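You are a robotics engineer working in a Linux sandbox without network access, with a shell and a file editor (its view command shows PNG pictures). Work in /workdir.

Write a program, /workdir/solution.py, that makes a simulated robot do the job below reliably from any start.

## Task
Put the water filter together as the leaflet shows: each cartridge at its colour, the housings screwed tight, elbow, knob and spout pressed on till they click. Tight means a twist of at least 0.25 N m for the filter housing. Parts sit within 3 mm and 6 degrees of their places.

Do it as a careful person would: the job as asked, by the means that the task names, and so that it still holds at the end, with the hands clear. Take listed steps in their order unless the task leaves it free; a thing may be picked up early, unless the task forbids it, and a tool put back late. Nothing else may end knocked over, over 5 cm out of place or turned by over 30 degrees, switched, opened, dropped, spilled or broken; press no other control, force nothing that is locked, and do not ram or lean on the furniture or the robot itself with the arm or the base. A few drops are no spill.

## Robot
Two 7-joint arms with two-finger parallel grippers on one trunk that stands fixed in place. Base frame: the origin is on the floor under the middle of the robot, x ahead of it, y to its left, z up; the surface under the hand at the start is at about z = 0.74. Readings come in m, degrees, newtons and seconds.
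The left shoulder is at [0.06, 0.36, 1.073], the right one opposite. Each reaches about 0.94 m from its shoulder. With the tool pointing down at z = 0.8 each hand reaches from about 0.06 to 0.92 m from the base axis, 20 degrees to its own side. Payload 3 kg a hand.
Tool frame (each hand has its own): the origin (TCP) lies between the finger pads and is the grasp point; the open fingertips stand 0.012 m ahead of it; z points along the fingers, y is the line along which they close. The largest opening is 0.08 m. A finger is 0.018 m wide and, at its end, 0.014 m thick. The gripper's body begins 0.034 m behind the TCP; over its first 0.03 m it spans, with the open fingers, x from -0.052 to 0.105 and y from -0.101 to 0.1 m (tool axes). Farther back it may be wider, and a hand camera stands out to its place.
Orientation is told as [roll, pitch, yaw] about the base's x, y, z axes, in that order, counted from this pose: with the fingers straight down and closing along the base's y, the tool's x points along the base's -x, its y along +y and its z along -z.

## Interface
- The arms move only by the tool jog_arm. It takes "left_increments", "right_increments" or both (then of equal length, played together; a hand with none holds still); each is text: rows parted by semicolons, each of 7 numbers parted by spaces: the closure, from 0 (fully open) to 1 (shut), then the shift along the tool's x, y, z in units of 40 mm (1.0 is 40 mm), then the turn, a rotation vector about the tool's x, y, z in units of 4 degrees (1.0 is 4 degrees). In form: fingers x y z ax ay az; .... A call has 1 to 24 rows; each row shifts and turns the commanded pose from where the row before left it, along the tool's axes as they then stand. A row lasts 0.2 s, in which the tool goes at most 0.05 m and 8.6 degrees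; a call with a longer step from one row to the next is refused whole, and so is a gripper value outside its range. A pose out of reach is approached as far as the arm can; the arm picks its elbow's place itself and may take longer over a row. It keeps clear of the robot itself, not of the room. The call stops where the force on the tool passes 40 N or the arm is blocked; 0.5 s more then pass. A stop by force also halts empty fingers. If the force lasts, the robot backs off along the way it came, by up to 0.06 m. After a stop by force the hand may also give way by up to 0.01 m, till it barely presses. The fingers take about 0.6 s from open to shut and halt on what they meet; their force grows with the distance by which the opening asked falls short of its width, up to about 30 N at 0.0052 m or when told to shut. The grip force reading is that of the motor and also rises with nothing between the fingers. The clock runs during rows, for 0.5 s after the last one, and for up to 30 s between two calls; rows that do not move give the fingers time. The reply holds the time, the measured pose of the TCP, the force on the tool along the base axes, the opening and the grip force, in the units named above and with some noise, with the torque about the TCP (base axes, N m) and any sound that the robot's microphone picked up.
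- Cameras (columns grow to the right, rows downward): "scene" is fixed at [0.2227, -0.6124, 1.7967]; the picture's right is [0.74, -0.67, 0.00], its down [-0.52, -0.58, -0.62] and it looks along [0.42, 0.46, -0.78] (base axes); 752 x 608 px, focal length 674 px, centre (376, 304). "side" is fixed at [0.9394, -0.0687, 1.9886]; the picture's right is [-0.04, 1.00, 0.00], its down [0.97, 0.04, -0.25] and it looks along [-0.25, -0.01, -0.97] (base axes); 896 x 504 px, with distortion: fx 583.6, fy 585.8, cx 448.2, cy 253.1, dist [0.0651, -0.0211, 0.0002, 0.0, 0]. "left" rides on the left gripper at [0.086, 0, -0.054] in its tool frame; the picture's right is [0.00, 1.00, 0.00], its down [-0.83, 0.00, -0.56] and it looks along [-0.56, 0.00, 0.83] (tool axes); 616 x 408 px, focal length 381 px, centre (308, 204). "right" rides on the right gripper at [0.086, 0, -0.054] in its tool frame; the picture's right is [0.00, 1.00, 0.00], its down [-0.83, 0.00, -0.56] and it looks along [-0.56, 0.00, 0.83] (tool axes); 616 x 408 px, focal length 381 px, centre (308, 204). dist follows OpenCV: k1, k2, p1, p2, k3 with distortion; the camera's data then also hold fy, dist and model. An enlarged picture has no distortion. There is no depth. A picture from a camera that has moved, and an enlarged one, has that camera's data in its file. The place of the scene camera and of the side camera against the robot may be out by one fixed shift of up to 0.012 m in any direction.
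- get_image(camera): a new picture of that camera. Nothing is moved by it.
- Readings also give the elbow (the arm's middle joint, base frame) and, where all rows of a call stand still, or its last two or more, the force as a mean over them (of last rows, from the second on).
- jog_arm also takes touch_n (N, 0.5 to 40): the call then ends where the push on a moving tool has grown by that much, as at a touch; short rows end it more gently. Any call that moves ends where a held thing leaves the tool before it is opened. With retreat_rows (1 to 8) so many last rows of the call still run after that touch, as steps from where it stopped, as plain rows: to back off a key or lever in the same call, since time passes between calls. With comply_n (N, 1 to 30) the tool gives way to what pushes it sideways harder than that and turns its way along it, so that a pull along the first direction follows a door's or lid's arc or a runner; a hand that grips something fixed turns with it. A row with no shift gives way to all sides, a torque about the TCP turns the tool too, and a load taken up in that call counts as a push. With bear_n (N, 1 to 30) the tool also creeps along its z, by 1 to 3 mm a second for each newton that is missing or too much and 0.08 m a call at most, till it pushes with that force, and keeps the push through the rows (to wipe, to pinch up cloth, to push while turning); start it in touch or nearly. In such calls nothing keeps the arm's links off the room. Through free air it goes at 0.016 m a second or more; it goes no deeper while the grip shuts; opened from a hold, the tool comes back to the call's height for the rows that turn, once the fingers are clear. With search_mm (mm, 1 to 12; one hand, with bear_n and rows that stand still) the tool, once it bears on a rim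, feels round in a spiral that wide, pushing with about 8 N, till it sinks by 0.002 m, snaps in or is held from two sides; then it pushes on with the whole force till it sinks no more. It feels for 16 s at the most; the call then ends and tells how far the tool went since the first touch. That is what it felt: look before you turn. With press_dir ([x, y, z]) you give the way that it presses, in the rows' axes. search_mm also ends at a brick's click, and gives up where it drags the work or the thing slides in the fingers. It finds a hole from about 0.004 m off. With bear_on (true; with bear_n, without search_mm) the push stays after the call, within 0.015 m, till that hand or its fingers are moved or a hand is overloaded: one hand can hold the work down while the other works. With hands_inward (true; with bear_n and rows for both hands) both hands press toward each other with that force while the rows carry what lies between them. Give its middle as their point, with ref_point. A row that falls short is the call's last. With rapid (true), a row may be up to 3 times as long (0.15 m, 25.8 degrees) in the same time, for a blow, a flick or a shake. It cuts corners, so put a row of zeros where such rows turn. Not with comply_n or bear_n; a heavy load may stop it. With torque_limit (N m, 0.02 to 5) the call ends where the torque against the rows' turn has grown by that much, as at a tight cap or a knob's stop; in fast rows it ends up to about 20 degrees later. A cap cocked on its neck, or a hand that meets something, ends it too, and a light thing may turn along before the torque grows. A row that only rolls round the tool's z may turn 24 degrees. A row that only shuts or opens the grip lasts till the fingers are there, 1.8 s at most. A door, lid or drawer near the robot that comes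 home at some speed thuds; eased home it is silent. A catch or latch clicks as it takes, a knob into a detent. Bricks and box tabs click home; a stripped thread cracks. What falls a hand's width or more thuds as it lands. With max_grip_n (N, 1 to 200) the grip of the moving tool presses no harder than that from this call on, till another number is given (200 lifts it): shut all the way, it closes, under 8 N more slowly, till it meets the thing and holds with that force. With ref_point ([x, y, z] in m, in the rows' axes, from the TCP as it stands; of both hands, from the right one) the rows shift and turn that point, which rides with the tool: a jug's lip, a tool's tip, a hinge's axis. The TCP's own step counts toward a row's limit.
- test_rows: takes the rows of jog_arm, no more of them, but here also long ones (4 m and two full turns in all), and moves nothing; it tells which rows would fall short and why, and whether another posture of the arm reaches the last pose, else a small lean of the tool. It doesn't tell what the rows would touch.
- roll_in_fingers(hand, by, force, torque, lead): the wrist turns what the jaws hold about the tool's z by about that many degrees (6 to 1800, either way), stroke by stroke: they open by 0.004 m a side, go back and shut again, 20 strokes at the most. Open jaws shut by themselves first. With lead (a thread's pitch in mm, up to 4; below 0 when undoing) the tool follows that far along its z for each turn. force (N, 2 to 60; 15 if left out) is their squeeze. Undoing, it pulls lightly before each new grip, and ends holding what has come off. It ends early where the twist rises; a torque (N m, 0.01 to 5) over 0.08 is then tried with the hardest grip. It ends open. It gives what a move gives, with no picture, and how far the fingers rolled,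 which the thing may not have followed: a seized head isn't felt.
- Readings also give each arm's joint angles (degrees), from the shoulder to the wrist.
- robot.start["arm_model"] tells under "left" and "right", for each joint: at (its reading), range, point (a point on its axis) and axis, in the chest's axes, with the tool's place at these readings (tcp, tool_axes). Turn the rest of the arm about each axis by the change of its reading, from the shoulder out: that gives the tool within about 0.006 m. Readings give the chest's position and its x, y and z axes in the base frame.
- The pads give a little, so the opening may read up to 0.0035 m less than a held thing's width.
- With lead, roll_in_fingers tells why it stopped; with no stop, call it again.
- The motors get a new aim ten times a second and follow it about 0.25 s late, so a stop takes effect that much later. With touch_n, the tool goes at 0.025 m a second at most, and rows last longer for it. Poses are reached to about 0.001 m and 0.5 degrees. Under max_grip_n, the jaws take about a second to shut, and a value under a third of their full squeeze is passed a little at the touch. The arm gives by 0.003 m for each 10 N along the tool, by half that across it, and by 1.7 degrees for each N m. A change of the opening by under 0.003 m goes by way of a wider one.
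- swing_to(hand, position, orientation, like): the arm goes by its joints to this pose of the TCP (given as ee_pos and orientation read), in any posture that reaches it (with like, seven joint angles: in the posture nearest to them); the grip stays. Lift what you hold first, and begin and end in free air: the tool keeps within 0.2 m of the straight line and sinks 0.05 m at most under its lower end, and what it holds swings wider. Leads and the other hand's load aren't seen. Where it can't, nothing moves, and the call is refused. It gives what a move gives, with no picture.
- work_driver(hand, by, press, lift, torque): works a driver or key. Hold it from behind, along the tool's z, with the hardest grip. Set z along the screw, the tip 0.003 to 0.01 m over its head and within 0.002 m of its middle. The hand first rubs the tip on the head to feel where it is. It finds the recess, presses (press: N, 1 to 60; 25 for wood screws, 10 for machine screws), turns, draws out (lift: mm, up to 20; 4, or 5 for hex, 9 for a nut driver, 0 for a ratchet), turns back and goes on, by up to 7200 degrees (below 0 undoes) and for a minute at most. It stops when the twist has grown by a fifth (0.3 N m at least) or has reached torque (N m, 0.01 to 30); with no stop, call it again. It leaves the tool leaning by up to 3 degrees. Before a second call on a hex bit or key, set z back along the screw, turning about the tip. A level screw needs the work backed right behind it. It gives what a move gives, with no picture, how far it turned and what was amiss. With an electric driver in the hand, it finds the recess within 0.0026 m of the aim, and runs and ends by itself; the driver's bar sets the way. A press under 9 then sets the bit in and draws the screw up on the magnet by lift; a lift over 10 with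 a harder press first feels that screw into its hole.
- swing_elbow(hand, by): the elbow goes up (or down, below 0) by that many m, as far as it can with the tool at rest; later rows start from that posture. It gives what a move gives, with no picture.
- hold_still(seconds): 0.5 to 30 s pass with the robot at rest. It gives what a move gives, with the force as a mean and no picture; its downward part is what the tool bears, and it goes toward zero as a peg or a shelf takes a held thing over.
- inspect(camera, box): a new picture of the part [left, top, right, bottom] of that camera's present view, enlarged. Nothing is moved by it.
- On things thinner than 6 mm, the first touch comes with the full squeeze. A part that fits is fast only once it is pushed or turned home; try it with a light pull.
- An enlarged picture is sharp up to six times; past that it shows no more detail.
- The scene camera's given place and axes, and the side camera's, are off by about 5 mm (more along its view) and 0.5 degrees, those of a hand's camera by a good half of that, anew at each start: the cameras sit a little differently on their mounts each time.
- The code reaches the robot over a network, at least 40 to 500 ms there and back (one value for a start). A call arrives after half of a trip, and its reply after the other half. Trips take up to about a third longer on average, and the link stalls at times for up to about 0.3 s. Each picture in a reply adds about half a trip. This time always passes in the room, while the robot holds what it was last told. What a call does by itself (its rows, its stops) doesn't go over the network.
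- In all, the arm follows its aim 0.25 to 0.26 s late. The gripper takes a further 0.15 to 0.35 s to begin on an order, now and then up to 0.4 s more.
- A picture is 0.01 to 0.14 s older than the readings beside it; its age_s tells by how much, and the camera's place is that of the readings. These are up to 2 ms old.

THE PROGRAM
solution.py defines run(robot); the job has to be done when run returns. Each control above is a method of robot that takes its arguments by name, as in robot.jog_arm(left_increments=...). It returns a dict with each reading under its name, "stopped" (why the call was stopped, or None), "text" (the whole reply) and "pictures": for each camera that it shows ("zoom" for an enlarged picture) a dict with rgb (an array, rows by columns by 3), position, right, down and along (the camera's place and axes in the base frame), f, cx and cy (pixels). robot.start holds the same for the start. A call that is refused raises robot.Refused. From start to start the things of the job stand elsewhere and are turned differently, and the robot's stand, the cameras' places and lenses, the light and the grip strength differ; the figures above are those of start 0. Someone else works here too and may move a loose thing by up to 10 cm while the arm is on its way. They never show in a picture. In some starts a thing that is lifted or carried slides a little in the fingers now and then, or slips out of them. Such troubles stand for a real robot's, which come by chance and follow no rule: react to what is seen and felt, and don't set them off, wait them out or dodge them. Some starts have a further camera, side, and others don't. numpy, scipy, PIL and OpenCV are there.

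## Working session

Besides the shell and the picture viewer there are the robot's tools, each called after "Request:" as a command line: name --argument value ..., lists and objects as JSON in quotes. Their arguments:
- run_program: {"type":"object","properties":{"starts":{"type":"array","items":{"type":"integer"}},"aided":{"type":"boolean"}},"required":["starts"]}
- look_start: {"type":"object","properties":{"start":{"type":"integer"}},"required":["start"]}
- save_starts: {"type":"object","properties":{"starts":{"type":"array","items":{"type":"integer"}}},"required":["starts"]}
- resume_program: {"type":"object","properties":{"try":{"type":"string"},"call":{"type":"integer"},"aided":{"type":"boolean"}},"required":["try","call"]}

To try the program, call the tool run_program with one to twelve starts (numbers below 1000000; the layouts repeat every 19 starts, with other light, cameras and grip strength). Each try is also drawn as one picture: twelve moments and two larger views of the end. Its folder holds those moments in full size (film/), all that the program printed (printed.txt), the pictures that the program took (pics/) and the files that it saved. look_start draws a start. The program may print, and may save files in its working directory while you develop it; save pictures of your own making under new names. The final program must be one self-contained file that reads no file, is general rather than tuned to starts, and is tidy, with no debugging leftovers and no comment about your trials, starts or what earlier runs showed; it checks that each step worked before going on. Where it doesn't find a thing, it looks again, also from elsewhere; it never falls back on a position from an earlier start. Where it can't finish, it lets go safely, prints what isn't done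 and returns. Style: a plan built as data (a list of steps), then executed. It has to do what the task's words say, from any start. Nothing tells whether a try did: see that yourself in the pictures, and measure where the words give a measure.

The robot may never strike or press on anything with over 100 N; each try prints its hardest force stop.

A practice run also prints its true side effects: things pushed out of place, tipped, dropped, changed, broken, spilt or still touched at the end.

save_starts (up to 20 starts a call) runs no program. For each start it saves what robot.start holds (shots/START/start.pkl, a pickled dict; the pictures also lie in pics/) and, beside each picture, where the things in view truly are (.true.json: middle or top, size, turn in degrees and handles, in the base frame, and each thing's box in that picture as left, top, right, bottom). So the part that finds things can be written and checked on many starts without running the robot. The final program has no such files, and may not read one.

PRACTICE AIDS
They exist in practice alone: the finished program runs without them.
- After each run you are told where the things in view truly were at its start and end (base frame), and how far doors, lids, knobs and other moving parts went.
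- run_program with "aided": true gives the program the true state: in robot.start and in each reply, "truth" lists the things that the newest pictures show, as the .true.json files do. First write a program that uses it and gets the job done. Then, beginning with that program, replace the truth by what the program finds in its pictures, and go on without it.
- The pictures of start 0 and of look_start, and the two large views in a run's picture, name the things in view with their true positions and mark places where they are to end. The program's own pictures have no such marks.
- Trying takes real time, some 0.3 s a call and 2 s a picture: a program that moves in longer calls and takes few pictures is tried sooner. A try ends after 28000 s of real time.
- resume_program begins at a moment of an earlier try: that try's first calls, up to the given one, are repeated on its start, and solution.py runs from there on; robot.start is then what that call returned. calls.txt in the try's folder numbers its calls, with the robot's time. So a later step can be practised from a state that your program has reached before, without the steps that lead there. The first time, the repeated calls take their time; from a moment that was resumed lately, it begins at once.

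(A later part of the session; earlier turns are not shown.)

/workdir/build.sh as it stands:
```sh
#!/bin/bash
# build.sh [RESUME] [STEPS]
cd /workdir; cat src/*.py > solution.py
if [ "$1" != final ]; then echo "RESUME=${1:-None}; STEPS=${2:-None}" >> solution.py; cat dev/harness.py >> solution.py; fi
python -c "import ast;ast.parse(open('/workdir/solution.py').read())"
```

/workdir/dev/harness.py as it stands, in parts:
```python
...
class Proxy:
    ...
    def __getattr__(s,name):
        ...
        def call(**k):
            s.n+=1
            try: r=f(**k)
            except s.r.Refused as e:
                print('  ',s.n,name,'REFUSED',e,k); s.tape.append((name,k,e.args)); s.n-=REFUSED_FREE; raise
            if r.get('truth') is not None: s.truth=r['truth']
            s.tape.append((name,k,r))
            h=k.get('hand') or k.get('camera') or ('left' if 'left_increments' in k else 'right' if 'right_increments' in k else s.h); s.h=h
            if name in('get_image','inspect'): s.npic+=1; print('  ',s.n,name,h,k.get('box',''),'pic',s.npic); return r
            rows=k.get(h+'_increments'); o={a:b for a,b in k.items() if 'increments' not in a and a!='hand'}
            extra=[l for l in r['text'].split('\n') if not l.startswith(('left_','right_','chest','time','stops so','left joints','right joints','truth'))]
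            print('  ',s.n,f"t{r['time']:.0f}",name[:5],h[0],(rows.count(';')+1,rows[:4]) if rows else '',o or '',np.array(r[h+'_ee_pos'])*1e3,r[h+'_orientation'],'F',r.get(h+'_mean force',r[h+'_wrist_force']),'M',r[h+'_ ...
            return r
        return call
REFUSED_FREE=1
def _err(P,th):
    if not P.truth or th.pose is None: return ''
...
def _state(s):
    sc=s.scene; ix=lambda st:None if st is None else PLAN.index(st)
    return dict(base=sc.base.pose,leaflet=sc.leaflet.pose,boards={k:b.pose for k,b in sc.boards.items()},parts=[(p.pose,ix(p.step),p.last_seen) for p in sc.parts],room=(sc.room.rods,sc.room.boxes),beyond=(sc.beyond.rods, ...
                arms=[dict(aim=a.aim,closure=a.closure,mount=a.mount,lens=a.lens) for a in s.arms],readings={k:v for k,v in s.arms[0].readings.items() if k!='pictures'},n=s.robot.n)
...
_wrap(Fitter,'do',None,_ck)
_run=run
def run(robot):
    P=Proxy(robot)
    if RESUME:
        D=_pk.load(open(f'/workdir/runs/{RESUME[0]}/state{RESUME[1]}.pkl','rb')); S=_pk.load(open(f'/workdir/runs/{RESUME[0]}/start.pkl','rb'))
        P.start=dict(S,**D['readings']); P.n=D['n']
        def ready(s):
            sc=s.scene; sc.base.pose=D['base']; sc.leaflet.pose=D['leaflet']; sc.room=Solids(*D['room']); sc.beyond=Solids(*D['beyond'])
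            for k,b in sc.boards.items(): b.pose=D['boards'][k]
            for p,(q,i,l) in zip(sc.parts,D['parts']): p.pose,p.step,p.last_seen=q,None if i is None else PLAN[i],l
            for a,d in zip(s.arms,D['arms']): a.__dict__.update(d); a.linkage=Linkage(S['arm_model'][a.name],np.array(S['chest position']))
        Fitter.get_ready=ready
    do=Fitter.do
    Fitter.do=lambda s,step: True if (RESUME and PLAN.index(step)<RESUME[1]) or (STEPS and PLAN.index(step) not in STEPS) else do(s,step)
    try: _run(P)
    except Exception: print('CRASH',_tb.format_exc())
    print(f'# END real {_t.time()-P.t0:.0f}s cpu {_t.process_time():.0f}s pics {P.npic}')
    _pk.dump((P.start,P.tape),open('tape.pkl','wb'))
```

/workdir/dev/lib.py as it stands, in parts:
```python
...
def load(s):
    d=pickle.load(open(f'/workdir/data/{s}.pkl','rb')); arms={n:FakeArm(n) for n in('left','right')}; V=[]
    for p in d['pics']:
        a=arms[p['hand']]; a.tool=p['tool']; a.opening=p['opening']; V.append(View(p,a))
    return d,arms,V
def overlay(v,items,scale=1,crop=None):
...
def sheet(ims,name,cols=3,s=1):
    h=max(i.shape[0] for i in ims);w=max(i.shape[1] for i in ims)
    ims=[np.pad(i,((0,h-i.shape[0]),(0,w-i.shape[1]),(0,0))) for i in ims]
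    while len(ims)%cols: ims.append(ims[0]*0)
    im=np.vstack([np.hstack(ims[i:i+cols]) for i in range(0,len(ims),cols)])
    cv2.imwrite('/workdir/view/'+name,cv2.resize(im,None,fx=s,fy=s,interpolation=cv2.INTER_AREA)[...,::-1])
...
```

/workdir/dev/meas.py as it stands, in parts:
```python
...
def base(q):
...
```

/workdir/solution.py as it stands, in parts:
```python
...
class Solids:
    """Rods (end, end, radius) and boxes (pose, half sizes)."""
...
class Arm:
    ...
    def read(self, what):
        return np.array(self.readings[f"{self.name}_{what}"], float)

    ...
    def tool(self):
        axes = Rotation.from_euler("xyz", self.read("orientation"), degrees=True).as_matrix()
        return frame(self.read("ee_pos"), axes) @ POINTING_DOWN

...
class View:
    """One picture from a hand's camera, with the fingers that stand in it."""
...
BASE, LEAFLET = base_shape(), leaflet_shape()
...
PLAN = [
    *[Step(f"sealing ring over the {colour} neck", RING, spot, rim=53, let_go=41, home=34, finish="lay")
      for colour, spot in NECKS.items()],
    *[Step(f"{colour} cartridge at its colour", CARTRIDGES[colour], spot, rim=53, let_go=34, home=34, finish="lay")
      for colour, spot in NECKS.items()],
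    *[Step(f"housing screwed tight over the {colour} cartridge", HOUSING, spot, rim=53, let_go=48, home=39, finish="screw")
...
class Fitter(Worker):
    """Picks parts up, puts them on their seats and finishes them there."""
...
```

```bash
cd /workdir; awk '/STEP 0/,/no ring/' runs/012_start6/log.txt | cut -c1-230 | grep -v "get_image\|inspect" | head -130
```

```text
# STEP 0 sealing ring over the white neck at call 45 real 83s cpu 33s
# LEG ring [710.8 223.1 761.4] tilt 0 -> home left p0 a0 t0 r70/-70 c0.2
   46 t90 jog_a l (12, '0.00')  [712.7 223.2 892.5] [0.0, 0.0, 69.9] F [1.0, 0.1, -0.8] M [-0.03, -0.03, -0.02] w 0.0798 
   48 t92 jog_a l (9, '0.00')  [711.8 224.1 815. ] [-0.1, 0.0, 69.9] F [-0.01, 0.2, -0.18] M [-0.01, 0.0, 0.05] w 0.0798 
# watch ring [711.1 223.1 759. ] err [0.1 0.1 1.4] tilt 0.0/0 hd 0/92.0
   50 t94 jog_a l (3, '0.15')  [712.7 223.4 809.9] [-0.1, 0.0, 69.9] F [0.27, -0.16, -0.23] M [-0.03, -0.03, -0.01] w 0.0681 
   51 t96 jog_a l (2, '0.15') {'touch_n': 8} [711.5 222.1 769.9] [-0.1, 0.0, 69.9] F [0.6, 0.4, 0.2] M [-0.02, 0.01, -0.02] w 0.0681 
   52 t98 jog_a l (1, '1.00') {'max_grip_n': 200} [711.6 222.1 770. ] [-0.1, 0.0, 69.9] F [-0.18, -0.02, 0.09] M [0.08, -0.02, -0.02] w 0.0545 
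   53 t99 jog_a l (3, '1.00')  [712.3 223.  800. ] [-0.1, 0.0, 69.9] F [0.0, -0.2, 0.4] M [-0.01, 0.02, -0.01] w 0.0545 
   54 t100 jog_a l (2, '1.00')  [712.1 221.6 892.7] [0.0, 0.0, 69.9] F [0.4, 0.3, -1.1] M [0.01, 0.04, 0.03] w 0.0544 
   55 t105 jog_a l (19, '1.00')  [745.6  63.4 894.2] [0.2, 0.0, -70.0] F [0.4, 0.2, 0.2] M [-0.03, 0.03, -0.04] w 0.0541 
   56 t106 swing l  {'by': 0.03092241431978282} [745.7  63.4 893.7] [0.2, 0.0, -70.0] F [0.1, 0.1, -0.8] M [0.0, 0.04, 0.01] w 0.0541 
# load ring dtool [-1.7 -0.1  1.1] [-1.1  3.7  0.3] sup 0.59 err [ 0.5 -2.1 -2.1] tilt 3.9/2 hd -140/-49.0
# base True [ 0.2  0.3 -0. ] 0.00 sup 0.75 err [-0.4  2.1 17.7] tilt 0.1/0 hd 0/-90.0
   58 t108 jog_a l (2, '1.00')  [745.8  66.  893.6] [-1.0, -3.7, -70.0] F [0.2, 0.4, 0.2] M [-0.02, 0.01, 0.02] w 0.0541 
   59 t110 jog_a l (8, '1.00')  [746.2  66.2 831.9] [-1.0, -3.7, -70.0] F [-0.44, -0.07, -0.48] M [-0.01, -0.02, -0.01] w 0.0541 
# load ring dtool [-0. -0.  0.] [-0.1  0.1  0. ] sup 0.59 err [-0.  -1.9 -2.7] tilt 0.2/4 hd -140/-49.0
# base True [-0.1 -0.4  0. ] 0.08 sup 0.67 err [-0.5  1.7 17.8] tilt 0.1/0 hd 0/-90.0
   61 t111 jog_a l (4, '1.00')  [745.2  66.1 810.7] [-1.0, -3.7, -70.0] F [0.01, -0.06, 0.11] M [-0.01, -0.01, 0.01] w 0.0541 
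   62 t112 jog_a l (2, '1.00')  [744.4  66.5 808.9] [-1.4, -4.0, -69.9] F [0.2, 0.5, -1.0] M [0.0, -0.01, -0.01] w 0.0541 
   63 t113 jog_a l (2, '1.00')  [744.   65.4 809.2] [-1.0, -3.7, -70.0] F [0.3, 0.6, 0.5] M [0.02, 0.03, 0.02] w 0.0541 
   64 t114 jog_a l (2, '1.00')  [744.3  66.3 809. ] [-1.0, -3.7, -70.0] F [-0.1, -0.4, 1.0] M [-0.01, 0.0, 0.01] w 0.0541 
   65 t115 jog_a l (2, '1.00')  [743.8  66.7 808.6] [-1.7, -3.6, -69.9] F [0.8, -0.2, 0.0] M [0.0, -0.01, -0.04] w 0.0541 
   66 t117 jog_a l (1, '1.00') {'touch_n': 5} [743.5  66.4 800.6] [-1.6, -3.8, -70.0] F [-0.4, 0.0, 0.1] M [0.01, 0.01, -0.01] w 0.054 ["stopped in row 1 (left hand): the force on the tool changed by as much as was asked; the comm
   67 t118 jog_a l (1, '0.17')  [743.5  66.3 800.6] [-1.6, -3.8, -70.0] F [0.13, 0.15, -0.08] M [0.0, -0.02, 0.0] w 0.0661 
   68 t119 jog_a l (4, '0.17')  [743.3  70.4 845.1] [-1.6, -3.9, -70.0] F [-0.2, 0.2, 0.0] M [0.04, 0.02, 0.03] w 0.0661 
   69 t121 jog_a l (3, '0.00')  [743.3  70.5 845. ] [-1.6, -3.8, -70.0] F [0.1, 0.25, -0.33] M [-0.02, 0.02, 0.02] w 0.0798 
# watch ring [744.3  63.9 789.2] err [ 0.3 -0.3  2.6] tilt 5.1/23 hd -140/-49.0
# carried ring [ 1.   5.1 48.2] False
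# LEG ring [744.3  63.7 791.6] tilt 5 -> home left p0 a0 t5 r180/20 c0.2
   71 t123 jog_a l (2, '0.00')  [743.4  69.9 895.7] [-1.6, -3.8, -70.0] F [1.6, -0.2, 0.0] M [0.01, 0.02, -0.02] w 0.0798 
   72 t126 jog_a l (15, '0.00')  [743.6  58.1 896.3] [-5.1, 0.9, 179.5] F [-0.2, 0.2, -0.6] M [0.01, -0.04, 0.02] w 0.0798 
   74 t128 jog_a l (7, '0.00')  [743.7  60.5 843.3] [-5.1, 0.9, 179.6] F [0.03, 0.03, -0.06] M [-0.01, -0.02, -0.05] w 0.0798 
# watch ring [746.2  63.  789. ] err [ 2.  -1.1  2.3] tilt 4.8/23 hd -141/-49.0
   76 t130 jog_a l (3, '0.15')  [742.6  62.  838.1] [-2.1, 4.4, 179.2] F [-0.01, -0.08, -0.27] M [-0.02, 0.03, -0.01] w 0.068 
   77 t132 jog_a l (2, '0.15') {'touch_n': 8} [746.2  63.7 797.8] [-2.1, 4.4, 179.2] F [0.1, 0.4, -0.3] M [-0.02, 0.01, 0.0] w 0.068 
   78 t134 jog_a l (1, '1.00') {'max_grip_n': 200} [745.8  63.  798.6] [-1.5, 4.2, 178.9] F [0.35, -1.9, 1.47] M [-0.36, -0.04, -0.15] w 0.045 
sealing ring over the white neck: the fingers closed to 0.045 m on the ring
   79 t135 jog_a l (1, '0.28')  [745.9  63.9 797.7] [-2.2, 4.2, 179.3] F [0.33, -0.99, 0.47] M [-0.02, 0.03, -0.03] w 0.0571 
   80 t136 jog_a l (4, '0.28')  [741.5  61.5 841.9] [-2.2, 4.2, 179.3] F [0.2, -0.1, -0.2] M [0.01, 0.01, 0.0] w 0.0571 
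# LEG ring [746.   62.9 791.3] tilt 5 -> home left p0 a0 t5 r-151/20 c0.2
   81 t138 jog_a l (2, '0.00')  [741.9  60.3 891.6] [-2.1, 4.2, 179.4] F [0.4, 0.3, -0.5] M [-0.01, 0.03, 0.02] w 0.0799 
   82 t140 jog_a l (5, '0.00')  [742.9  61.  893.2] [0.3, 4.6, -150.3] F [-0.1, 0.3, -0.4] M [-0.03, 0.01, -0.01] w 0.0799 
   84 t142 jog_a l (7, '0.00')  [741.7  61.4 842.1] [0.3, 4.6, -150.4] F [-0.11, -0.34, -0.24] M [0.0, 0.0, -0.05] w 0.0799 
sealing ring over the white neck: the ring is not where it was
# LEG ring [806.  225.8 761.4] tilt 0 -> home left p0 a0 t0 r80/20 c0.2
   86 t144 jog_a l (2, '0.00')  [742.4  59.9 891.2] [0.3, 4.6, -150.4] F [1.0, -0.8, -0.2] M [0.0, 0.0, 0.01] w 0.0799 
   87 t149 jog_a l (24, '0.00')  [794.4 198.8 892.6] [0.0, -1.0, 40.4] F [-0.2, -0.2, -0.2] M [0.01, -0.02, -0.02] w 0.0799 
   88 t151 jog_a l (6, '0.00')  [805.8 226.5 892.4] [-0.1, 0.0, 80.2] F [-0.4, -0.2, 0.0] M [-0.01, -0.03, 0.01] w 0.0799 
   90 t153 jog_a l (9, '0.00')  [805.6 226.2 813.6] [-0.1, -0.1, 80.1] F [0.21, 0.16, -0.13] M [0.01, -0.02, -0.04] w 0.0799 
# watch ring [805.9 225.9 759. ] err [-0.1 -0.1  1.4] tilt 0.0/0 hd -0/92.0
   92 t155 jog_a l (3, '0.15')  [805.  226.2 808.5] [-0.1, -0.1, 80.1] F [0.08, -0.01, -0.43] M [-0.02, 0.03, 0.0] w 0.068 
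   93 t157 jog_a l (2, '0.15') {'touch_n': 8} [805.1 227.3 766.8] [-0.1, -0.1, 80.1] F [0.0, -0.8, 0.5] M [-0.06, -0.02, -0.01] w 0.068 
   94 t159 jog_a l (1, '1.00') {'max_grip_n': 200} [805.1 227.4 766.9] [-0.1, -0.1, 80.1] F [-0.02, -0.05, -0.17] M [0.01, -0.02, 0.04] w 0.0536 
   95 t160 jog_a l (3, '1.00')  [805.8 226.8 797.6] [0.0, -0.1, 80.1] F [0.9, 0.3, 0.7] M [-0.01, -0.02, -0.04] w 0.0537 
   96 t161 jog_a l (2, '1.00')  [805.3 223.6 891.4] [0.0, 0.0, 80.1] F [1.0, 0.4, 0.0] M [0.01, 0.02, 0.02] w 0.0536 
   97 t164 jog_a l (9, '1.00')  [745.5  64.7 890.4] [0.1, -0.3, 20.3] F [0.3, -0.7, -0.1] M [0.01, 0.02, 0.01] w 0.0536 
# load ring dtool [-2.1 -0.1  3. ] [ 0.3  3.5 -0.1] sup 0.62 err [ 2.5  0.9 -3.2] tilt 3.3/0 hd -60/33.0
# base True [ 0.   0.1 -0. ] 0.06 sup 0.79 err [-0.4  1.8 17.8] tilt 0.1/0 hd 0/-90.0
   99 t165 jog_a l (2, '1.00')  [742.7  64.1 891.1] [0.6, -3.5, 20.5] F [-0.1, -0.2, -0.6] M [0.02, 0.01, -0.01] w 0.0536 
   100 t167 jog_a l (8, '1.00')  [743.   63.2 828. ] [0.6, -3.5, 20.4] F [0.18, -0.15, -0.29] M [0.0, 0.04, 0.02] w 0.0536 
# load ring dtool [ 0. -0.  0.] [ 0.   0.2 -0. ] sup 0.60 err [ 2.4  0.6 -2.5] tilt 0.4/4 hd -60/33.0
# base True [-0.1  0.5 -0. ] -0.07 sup 0.61 err [-0.5  2.3 17.8] tilt 0.1/0 hd -0/-90.0
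   102 t169 jog_a l (4, '1.00')  [743.8  63.8 808.1] [0.5, -3.6, 20.4] F [0.71, -0.93, 1.28] M [0.0, -0.04, 0.02] w 0.0536 
   103 t170 jog_a l (2, '1.00')  [743.5  63.1 807.4] [0.1, -4.0, 20.5] F [1.5, -0.9, 0.6] M [0.02, -0.01, 0.03] w 0.0536 
   104 t171 jog_a l (1, '1.00') {'touch_n': 5} [743.7  62.4 806.6] [0.1, -3.9, 20.5] F [-0.4, 0.1, 1.5] M [-0.04, 0.01, 0.02] w 0.0536 ["stopped in row 1 (left hand): the force on the tool changed by as much as was asked; the comm
   105 t188 jog_a l (2, '1.00') {'bear_n': 8, 'search_mm': 4, 'press_dir': [0.06801529066524818, -0.0017412866720625808, 0.9976827592759372]} [744.7  59.2 802.6] [-0.3, -4.3, 16.8] F [-0.12, -1.37, 7.62] M [0.0, 0.0, 0.0] w 0.0536
sealing ring over the white neck: the ring does not go onto its seat
   106 t189 jog_a l (1, '0.18')  [744.6  59.3 802.4] [-0.3, -4.3, 16.8] F [0.29, -0.19, 0.28] M [0.01, 0.03, 0.0] w 0.0655 
   107 t190 jog_a l (4, '0.18')  [741.8  59.2 847.4] [-0.3, -4.4, 16.8] F [0.1, 0.0, 0.2] M [-0.04, 0.01, 0.03] w 0.0655 
# LEG ring [746.3  59.5 794.1] tilt 1 -> home left p0 a0 t1 r67/-80 c0.2
   108 t192 jog_a l (1, '0.00')  [741.7  59.3 894. ] [-0.3, -4.3, 16.8] F [-0.5, -0.4, -1.1] M [-0.02, -0.02, 0.0] w 0.0793 
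   109 t194 jog_a l (8, '0.00')  [745.7  59.4 893. ] [-0.9, 0.3, 67.0] F [-0.8, 0.0, 0.0] M [0.01, -0.03, -0.04] w 0.0793 
   111 t196 jog_a l (6, '0.00')  [744.9  59.2 847. ] [-0.9, 0.2, 66.9] F [0.16, -0.35, -0.1] M [0.02, -0.02, 0.0] w 0.0793 
# watch ring [744.3  58.9 795.5] err [ 0.2 -0.1  0.9] tilt 3.4/3 hd -63/29.0
   113 t197 jog_a l (3, '0.15')  [741.4  57.8 845.7] [-2.6, -2.2, 67.0] F [-0.02, 0.33, 0.11] M [-0.01, 0.01, 0.0] w 0.0677 
   114 t200 jog_a l (2, '0.15') {'touch_n': 8} [743.   59.6 806.3] [-2.6, -2.2, 67.0] F [0.9, 0.0, 0.5] M [-0.01, 0.03, -0.01] w 0.0677 
   115 t202 jog_a l (1, '1.00') {'max_grip_n': 200} [743.3  59.4 806.5] [-2.7, -2.2, 67.0] F [0.08, 0.09, 0.41] M [-0.01, -0.01, 0.06] w 0.0545 
   116 t203 jog_a l (3, '1.00')  [743.2  59.3 835.4] [-2.6, -2.2, 67.0] F [-0.5, -0.4, 0.2] M [0.0, 0.02, 0.01] w 0.0545 
   117 t204 jog_a l (2, '1.00')  [742.9  59.7 893.7] [-2.6, -2.2, 67.0] F [1.0, -0.2, -1.1] M [-0.01, 0.01, 0.02] w 0.0545 
   118 t208 jog_a l (20, '1.00')  [744.7  62.2 894.3] [0.0, -0.4, -79.7] F [1.3, -0.4, -0.2] M [0.01, 0.03, -0.01] w 0.0545 
# load ring dtool [ 0.3 -0.1 -0.1] [ 0.1 -0.9  0. ] sup 0.60 err [ 0.5 -1.1  0.7] tilt 1.2/0 hd 150/-116.0
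# base True [-0.2  0.3 -0.1] 0.20 sup 0.73 err [-0.8  2.7 17.7] tilt 0.1/0 hd 0/-90.0
   120 t210 jog_a l (2, '1.00')  [744.3  63.1 893.9] [-0.1, 0.8, -79.6] F [1.4, -0.3, -0.5] M [-0.01, 0.0, -0.02] w 0.0545 
   121 t212 jog_a l (8, '1.00')  [745.   62.6 829.2] [-0.1, 0.8, -79.7] F [0.07, 0.21, -0.48] M [0.0, 0.01, 0.03] w 0.0545 
# load ring dtool [ 0.1  0.  -0. ] [ 0.1 -0.1  0. ] sup 0.61 err [-0.3 -0.5  0.7] tilt 0.3/1 hd 150/-116.0
# base True [-0. -1.  0.] 0.16 sup 0.77 err [-0.8  1.7 17.7] tilt 0.1/0 hd 0/-90.0
   123 t213 jog_a l (4, '1.00')  [745.4  61.7 807.5] [-0.1, 0.8, -79.6] F [0.16, -0.3, 0.09] M [0.0, -0.02, -0.03] w 0.0545 
   124 t214 jog_a l (2, '1.00')  [744.3  61.6 808.6] [0.3, 1.1, -79.6] F [0.2, 0.0, -0.4] M [0.03, -0.01, 0.01] w 0.0545 
   125 t215 jog_a l (2, '1.00')  [744.7  62.7 807.5] [0.3, 1.1, -79.6] F [-0.1, -0.1, 0.4] M [-0.01, 0.0, -0.02] w 0.0545 
   126 t216 jog_a l (2, '1.00')  [744.4  61.7 807.6] [0.3, 1.1, -79.6] F [-0.2, -0.7, -0.1] M [0.01, 0.05, -0.01] w 0.0545 
   127 t218 jog_a l (1, '1.00') {'touch_n': 5} [745.   61.5 791.5] [0.2, 1.2, -79.7] F [-0.1, 0.2, -0.2] M [0.02, 0.03, 0.02] w 0.0545 ["stopped in row 1 (left hand): the force on the tool changed by as much as was asked; the comm
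   128 t219 jog_a l (1, '0.16')  [745.   61.5 791.4] [-0.1, 0.8, -79.7] F [-0.22, -0.14, -0.09] M [0.0, -0.02, 0.03] w 0.0661 
   129 t220 jog_a l (4, '0.16')  [744.   61.4 835.3] [-0.1, 0.8, -79.7] F [0.0, -0.4, -1.0] M [0.0, 0.04, 0.01] w 0.0661 
   130 t222 jog_a l (3, '0.00')  [744.   61.1 835.5] [-0.1, 0.8, -79.7] F [0.23, -0.04, 0.02] M [0.01, -0.03, -0.01] w 0.0798 
# watch ring [744.5  63.1 780. ] err [-0.5  0.1  1.4] tilt 0.6/0 hd 150/-116.0
# carried ring [ 0.3  0.6 39.1] True
# STEP 1 sealing ring over the black neck at call 131 real 240s cpu 38s
# LEG ring [616.  220.2 762. ] tilt 8 -> home left p0 a0 t8 r170/-20 c0.3
   132 t224 jog_a l (2, '0.00')  [743.9  61.7 893.2] [-0.1, 0.8, -79.6] F [-0.6, -0.3, -0.1] M [0.01, -0.02, 0.05] w 0.0798 
   133 t228 jog_a l (15, '0.00')  [621.2 218.7 893.4] [-1.5, -7.4, 169.9] F [-0.3, 0.3, -0.3] M [0.0, -0.02, 0.02] w 0.0798 
   135 t230 jog_a l (9, '0.00')  [622.3 218.5 812.1] [-1.5, -7.4, 170.0] F [0.06, 0.08, -0.2] M [-0.02, 0.0, 0.0] w 0.0798 
# watch ring [616.2 220.6 758.9] err [0.2 0.6 1.3] tilt 0.0/0 hd -0/92.0
   137 t232 jog_a l (3, '0.15')  [615.7 221.7 807.8] [0.2, -0.3, 169.4] F [-0.11, -0.28, 0.13] M [0.01, -0.06, -0.01] w 0.068 
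   138 t234 jog_a l (2, '0.15') {'touch_n': 8} [616.  222.9 767.4] [0.2, -0.3, 169.4] F [-0.6, -0.3, 0.3] M [0.01, 0.01, 0.0] w 0.068 
   139 t236 jog_a l (1, '1.00') {'max_grip_n': 200} [616.1 222.7 767.2] [0.4, -0.1, 169.7] F [-0.2, -1.62, 0.12] M [-0.01, -0.02, -0.01] w 0.0533 
   140 t237 jog_a l (3, '1.00')  [616.3 222.1 798.3] [0.4, -0.2, 169.7] F [-0.1, 0.6, 0.0] M [0.0, 0.0, 0.02] w 0.0533 
   141 t238 jog_a l (2, '1.00')  [616.  221.3 891. ] [0.3, -0.2, 169.7] F [0.7, -0.6, -0.8] M [0.0, 0.03, 0.01] w 0.0533 
   142 t243 jog_a l (23, '1.00')  [742.9 -21.4 891.9] [-0.4, 0.0, -20.3] F [0.5, -0.7, -0.2] M [0.04, 0.03, 0.0] w 0.0533 
# load ring dtool [-2.6  0.  -0.2] [-1.7  5.3  0.6] sup 0.64 err [ 2.1 -1.3 -2.8] tilt 5.5/2 hd 169/-97.0
# base True [0.1 0.4 0.1] 0.08 sup 0.77 err [-0.7  2.1 17.8] tilt 0.1/0 hd 0/-90.0
   144 t245 jog_a l (2, '1.00')  [740.5 -19.7 892.1] [-1.9, -5.2, -20.3] F [1.1, -0.2, 0.4] M [-0.01, 0.04, 0.03] w 0.0533 
   145 t247 jog_a l (8, '1.00')  [741.1 -20.2 826.6] [-1.9, -5.2, -20.3] F [0.09, -0.27, -0.35] M [0.02, 0.02, -0.02] w 0.0533 
# load ring dtool [-0. -0.  0.] [-0.1  0.   0.1] sup 0.71 err [ 2.7 -1.5 -2.9] tilt 0.2/4 hd 169/-97.0
# base True [-0.  -0.2 -0. ] 0.05 sup 0.73 err [-0.7  1.9 17.8] tilt 0.1/0 hd 0/-90.0
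   147 t248 jog_a l (4, '1.00')  [740.6 -21.  805.2] [-1.9, -5.2, -20.3] F [0.02, -0.07, 0.11] M [0.0, 0.01, -0.01] w 0.0533 
   148 t250 jog_a l (2, '1.00')  [741.9 -20.6 805.1] [-1.9, -5.2, -20.3] F [0.3, -0.7, 0.2] M [0.01, 0.0, -0.01] w 0.0533 
   149 t251 jog_a l (1, '1.00') {'touch_n': 5} [743.6 -21.  795.5] [-2.0, -5.4, -20.3] F [3.5, -1.4, -1.3] M [0.0, 0.03, -0.01] w 0.0533 ["stopped in row 1 (left hand): the force on the tool changed by as much as was asked; the co
   150 t252 jog_a l (1, '0.18')  [742.1 -21.6 796.5] [-2.0, -5.4, -20.3] F [1.53, -0.57, -0.42] M [-0.04, -0.01, 0.01] w 0.0655 
   151 t253 jog_a l (4, '0.18')  [738.1 -17.2 840.2] [-2.0, -5.5, -20.2] F [0.4, 0.8, -0.2] M [-0.02, 0.01, -0.04] w 0.0655 
   152 t255 jog_a l (3, '0.00')  [738.1 -17.3 840.4] [-2.0, -5.5, -20.6] F [-0.08, -0.16, 0.07] M [0.01, 0.01, -0.01] w 0.08 
sealing ring over the black neck: the ring is not where it was
   154 t256 jog_a l (2, '0.00')  [737.6 -15.4 894.3] [-2.0, -5.5, -20.6] F [1.0, -0.7, -0.2] M [0.0, 0.05, 0.04] w 0.08 
   155 t260 jog_a l (15, '0.00')  [ 348.1  400.8 1122.7] [-0.2, -0.1, -0.2] F [0.0, 0.2, 0.8] M [0.05, -0.02, -0.01] w 0.08 
   156 t261 jog_a l (1, '0.00')  [ 348.4  400.8 1122.8] [-0.1, 0.0, -0.2] F [-0.2, -0.07, 0.28] M [-0.01, 0.01, 0.03] w 0.08 
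   157 t264 jog_a r (11, '0.00')  [ 675.   -77.3 1014.3] [-0.3, 6.2, 35.4] F [0.2, 0.3, -0.5] M [0.0, -0.04, -0.01] w 0.0799 
   159 t266 jog_a r (10, '0.00')  [ 673.5   32.7 1014.7] [-0.2, 6.1, -35.6] F [1.1, 0.0, 0.2] M [-0.02, 0.01, 0.02] w 0.0799 
   161 t271 jog_a r (14, '0.00')  [ 352.5 -397.2 1125.1] [-0.2, -0.2, 0.2] F [0.4, 0.4, -0.6] M [-0.01, 0.0, -0.02] w 0.0799 
   162 t272 jog_a r (1, '0.00')  [ 352.9 -397.1 1125.2] [-0.3, -0.1, 0.1] F [-0.11, 0.18, 0.03] M [0.04, 0.01, 0.03] w 0.0799 
   163 t275 jog_a l (11, '0.00')  [ 670.4  118.6 1016.9] [-0.3, 6.1, -35.8] F [1.1, 1.2, 0.6] M [-0.02, 0.01, 0.02] w 0.08 
```

```bash
cd /workdir; python - <<'E'
p='dev/harness.py'; s=open(p).read()
s=s.replace("_run=run\n",'''EVENTS=[]
def _events(name):
    f=getattr(Fitter,name)
    def g(s,*a,**k):
        ix=lambda p:None if p is None else s.scene.parts.index(p)
        e=dict(kind=name,before=_state(s),hold=[(ix(x.load),x.hold) for x in s.arms],part=next((ix(x) for x in a if isinstance(x,Thing)),None)); EVENTS.append(e)
        try: return f(s,*a,**k)
        finally: e.update(after=_state(s),hold2=[(ix(x.load),x.hold) for x in s.arms],truth=s.robot.truth)
    setattr(Fitter,name,g)
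for _n in('watch','see_load','see_base'): _events(_n)
_run=run
''').replace("_pk.dump((P.start,P.tape),open('tape.pkl','wb'))","_pk.dump((P.start,P.tape),open('tape.pkl','wb')); _pk.dump((P.n-len(P.tape),EVENTS),open('events.pkl','wb'))")
s=s.replace("s.tape.append((name,k,e.args)); s.n-=REFUSED_FREE; raise","s.n-=1; raise").replace("REFUSED_FREE=1\n","")
open(p,'w').write(s)
E
./build.sh; cat > dev/replay.py <<'E'
import sys,os,pickle
run=sys.argv[1]; start,tape=pickle.load(open(f'/workdir/runs/{run}/tape.pkl','rb'))
os.makedirs('/tmp/rp',exist_ok=True); os.chdir('/tmp/rp'); open('log.txt','w')
class R:
    class Refused(Exception): pass
    def __init__(s): s.start=start; s.i=0
    def __getattr__(s,n):
        def f(**k):
            name,_,r=tape[s.i]; s.i+=1; assert name==n and s.i<int(sys.argv[2]),(s.i,name,n); return r
        return f
G={}; exec(open('/workdir/solution.py').read(),G); G['run'](R())
os.system(f'cp events.pkl /workdir/runs/{run}/')
E
cat >> dev/lib.py <<'E'
np.set_printoptions(precision=2,suppress=True,linewidth=200)
NAMES={'housing':'filter housing','blue cartridge':'mineral cartridge','black cartridge':'carbon cartridge','white cartridge':'sediment cartridge','ring':'sealing ring','knob':'tap knob','elbow':'inlet elbow','strainer':'thimble strainer','spout':'swivel spout','base':'water filter base'}
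class Run:
    def __init__(s,name):
        s.start,s.tape=pickle.load(open(f'/workdir/runs/{name}/tape.pkl','rb')); s.off,s.events=pickle.load(open(f'/workdir/runs/{name}/events.pkl','rb'))
    def fitter(s,e,when='before'):
        D=e[when]; f=Fitter(types.SimpleNamespace(start=s.start)); sc=f.scene
        sc.base.pose=D['base']; sc.leaflet.pose=D['leaflet']; sc.room=Solids(*D['room']); sc.beyond=Solids(*D['beyond'])
        for k,b in sc.boards.items(): b.pose=D['boards'][k]
        for p,(q,i,l) in zip(sc.parts,D['parts']): p.pose,p.step,p.last_seen=q,None if i is None else PLAN[i],l
        f.arms[0].readings.update(D['readings'])
        for a,d,(i,h) in zip(f.arms,D['arms'],e['hold' if when=='before' else 'hold2']): a.__dict__.update(d); a.hold=h; a.load=None if i is None else sc.parts[i]
        return f
    def view(s,f,n):
        name,k,r=s.tape[n-1-s.off]; a=f.arms[k['camera']=='right']; return View(list(r['pictures'].values())[0],a)
    def event(s,n,kind=None):
        return next(e for e in s.events if e['after']['n']==n and kind in(None,e['kind']))
    def show(s,n,kind=None,scale=2):
        e=s.event(n,kind); f0,f1=s.fitter(e),s.fitter(e,'after'); v=s.view(f1,n); items=[]
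        for f,col in(f0,(255,255,0)),(f1,(0,255,0)):
            a=f.arms[v.arm.name=='right']
            if e['kind']=='see_load': items.append((a.load.shape,v.tool@a.hold,col))
            elif e['kind']=='see_base': items.append((BASE,f.scene.base.pose,col))
            elif f.scene.parts[e['part']].pose is not None: items.append((f.scene.parts[e['part']].shape,f.scene.parts[e['part']].pose,col))
        return overlay(v,items,scale)
E
cd dev; OMP_NUM_THREADS=1 python replay.py 012_start6 156 >/dev/null; python - <<'E'
from lib import *
R=Run('012_start6'); sheet([R.show(n,k) for n,k in((91,'watch'),(98,'see_load'),(101,'see_load'),(146,'see_load'))],'m.png',2,.8)
E
```

```text
Traceback (most recent call last):
  File "<stdin>", line 2, in <module>
  File "/workdir/dev/lib.py", line 53, in show
    e=s.event(n,kind); f0,f1=s.fitter(e),s.fitter(e,'after'); v=s.view(f1,n); items=[]
                                                                ~~~~~~^^^^^^
  File "/workdir/dev/lib.py", line 49, in view
    name,k,r=s.tape[n-1-s.off]; a=f.arms[k['camera']=='right']; return View(list(r['pictures'].values())[0],a)
                                         ~^^^^^^^^^^
KeyError: 'camera'
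```

View /workdir/view/m.png

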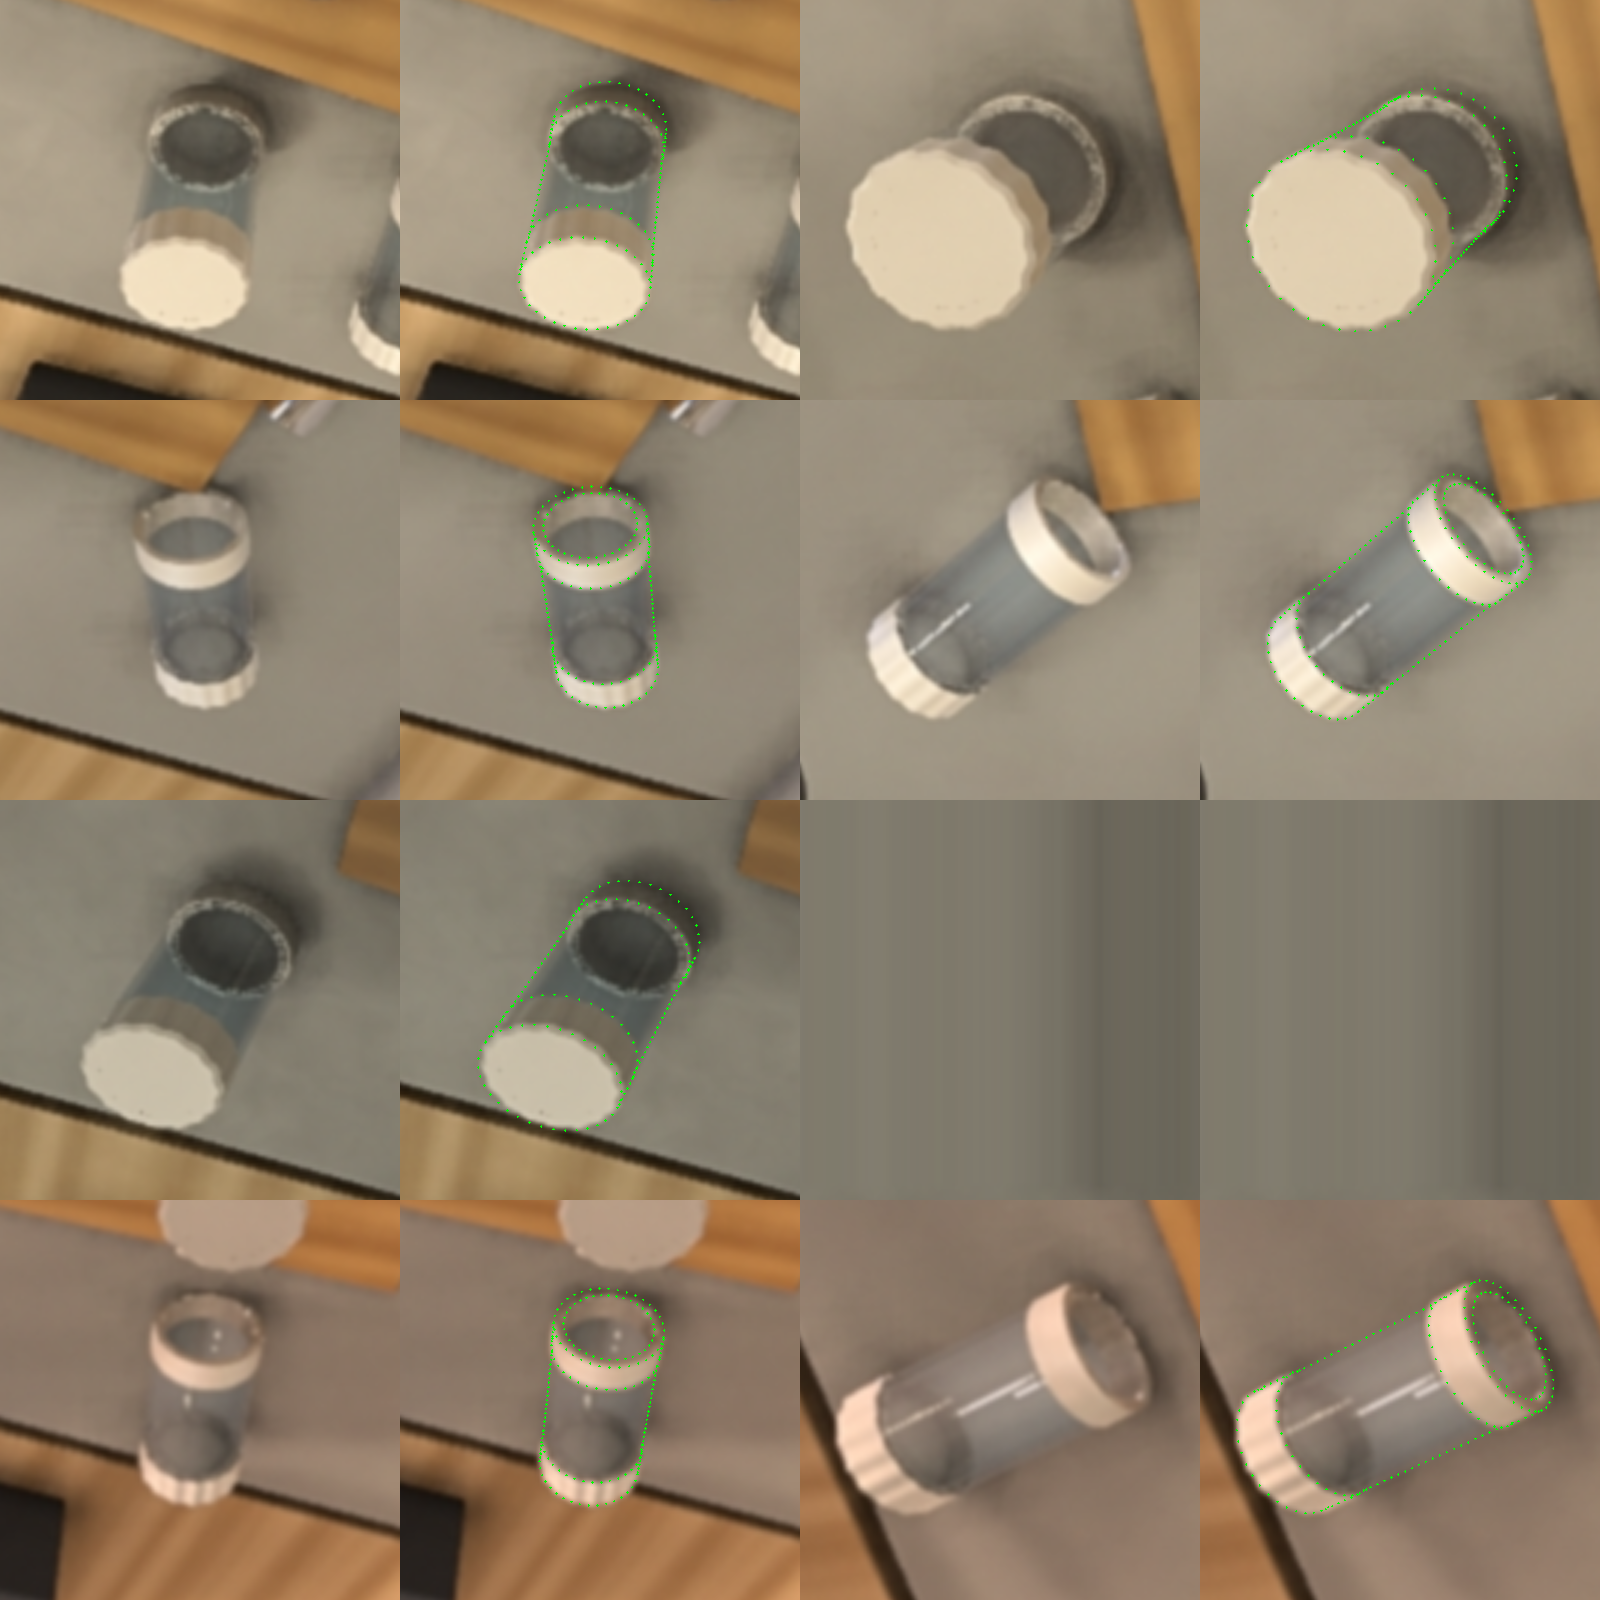

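```bash
cd /workdir/dev; python - <<'E'
import pickle
o,E=pickle.load(open('/workdir/runs/012_start6/events.pkl','rb')); pickle.dump((0,E),open('/workdir/runs/012_start6/events.pkl','wb'))
from lib import *
R=Run('012_start6'); sheet([R.show(n,k) for n,k in((91,'watch'),(98,'see_load'),(101,'see_load'),(146,'see_load'))],'m.png',2,.8)
E
```

```text
(no output)
```

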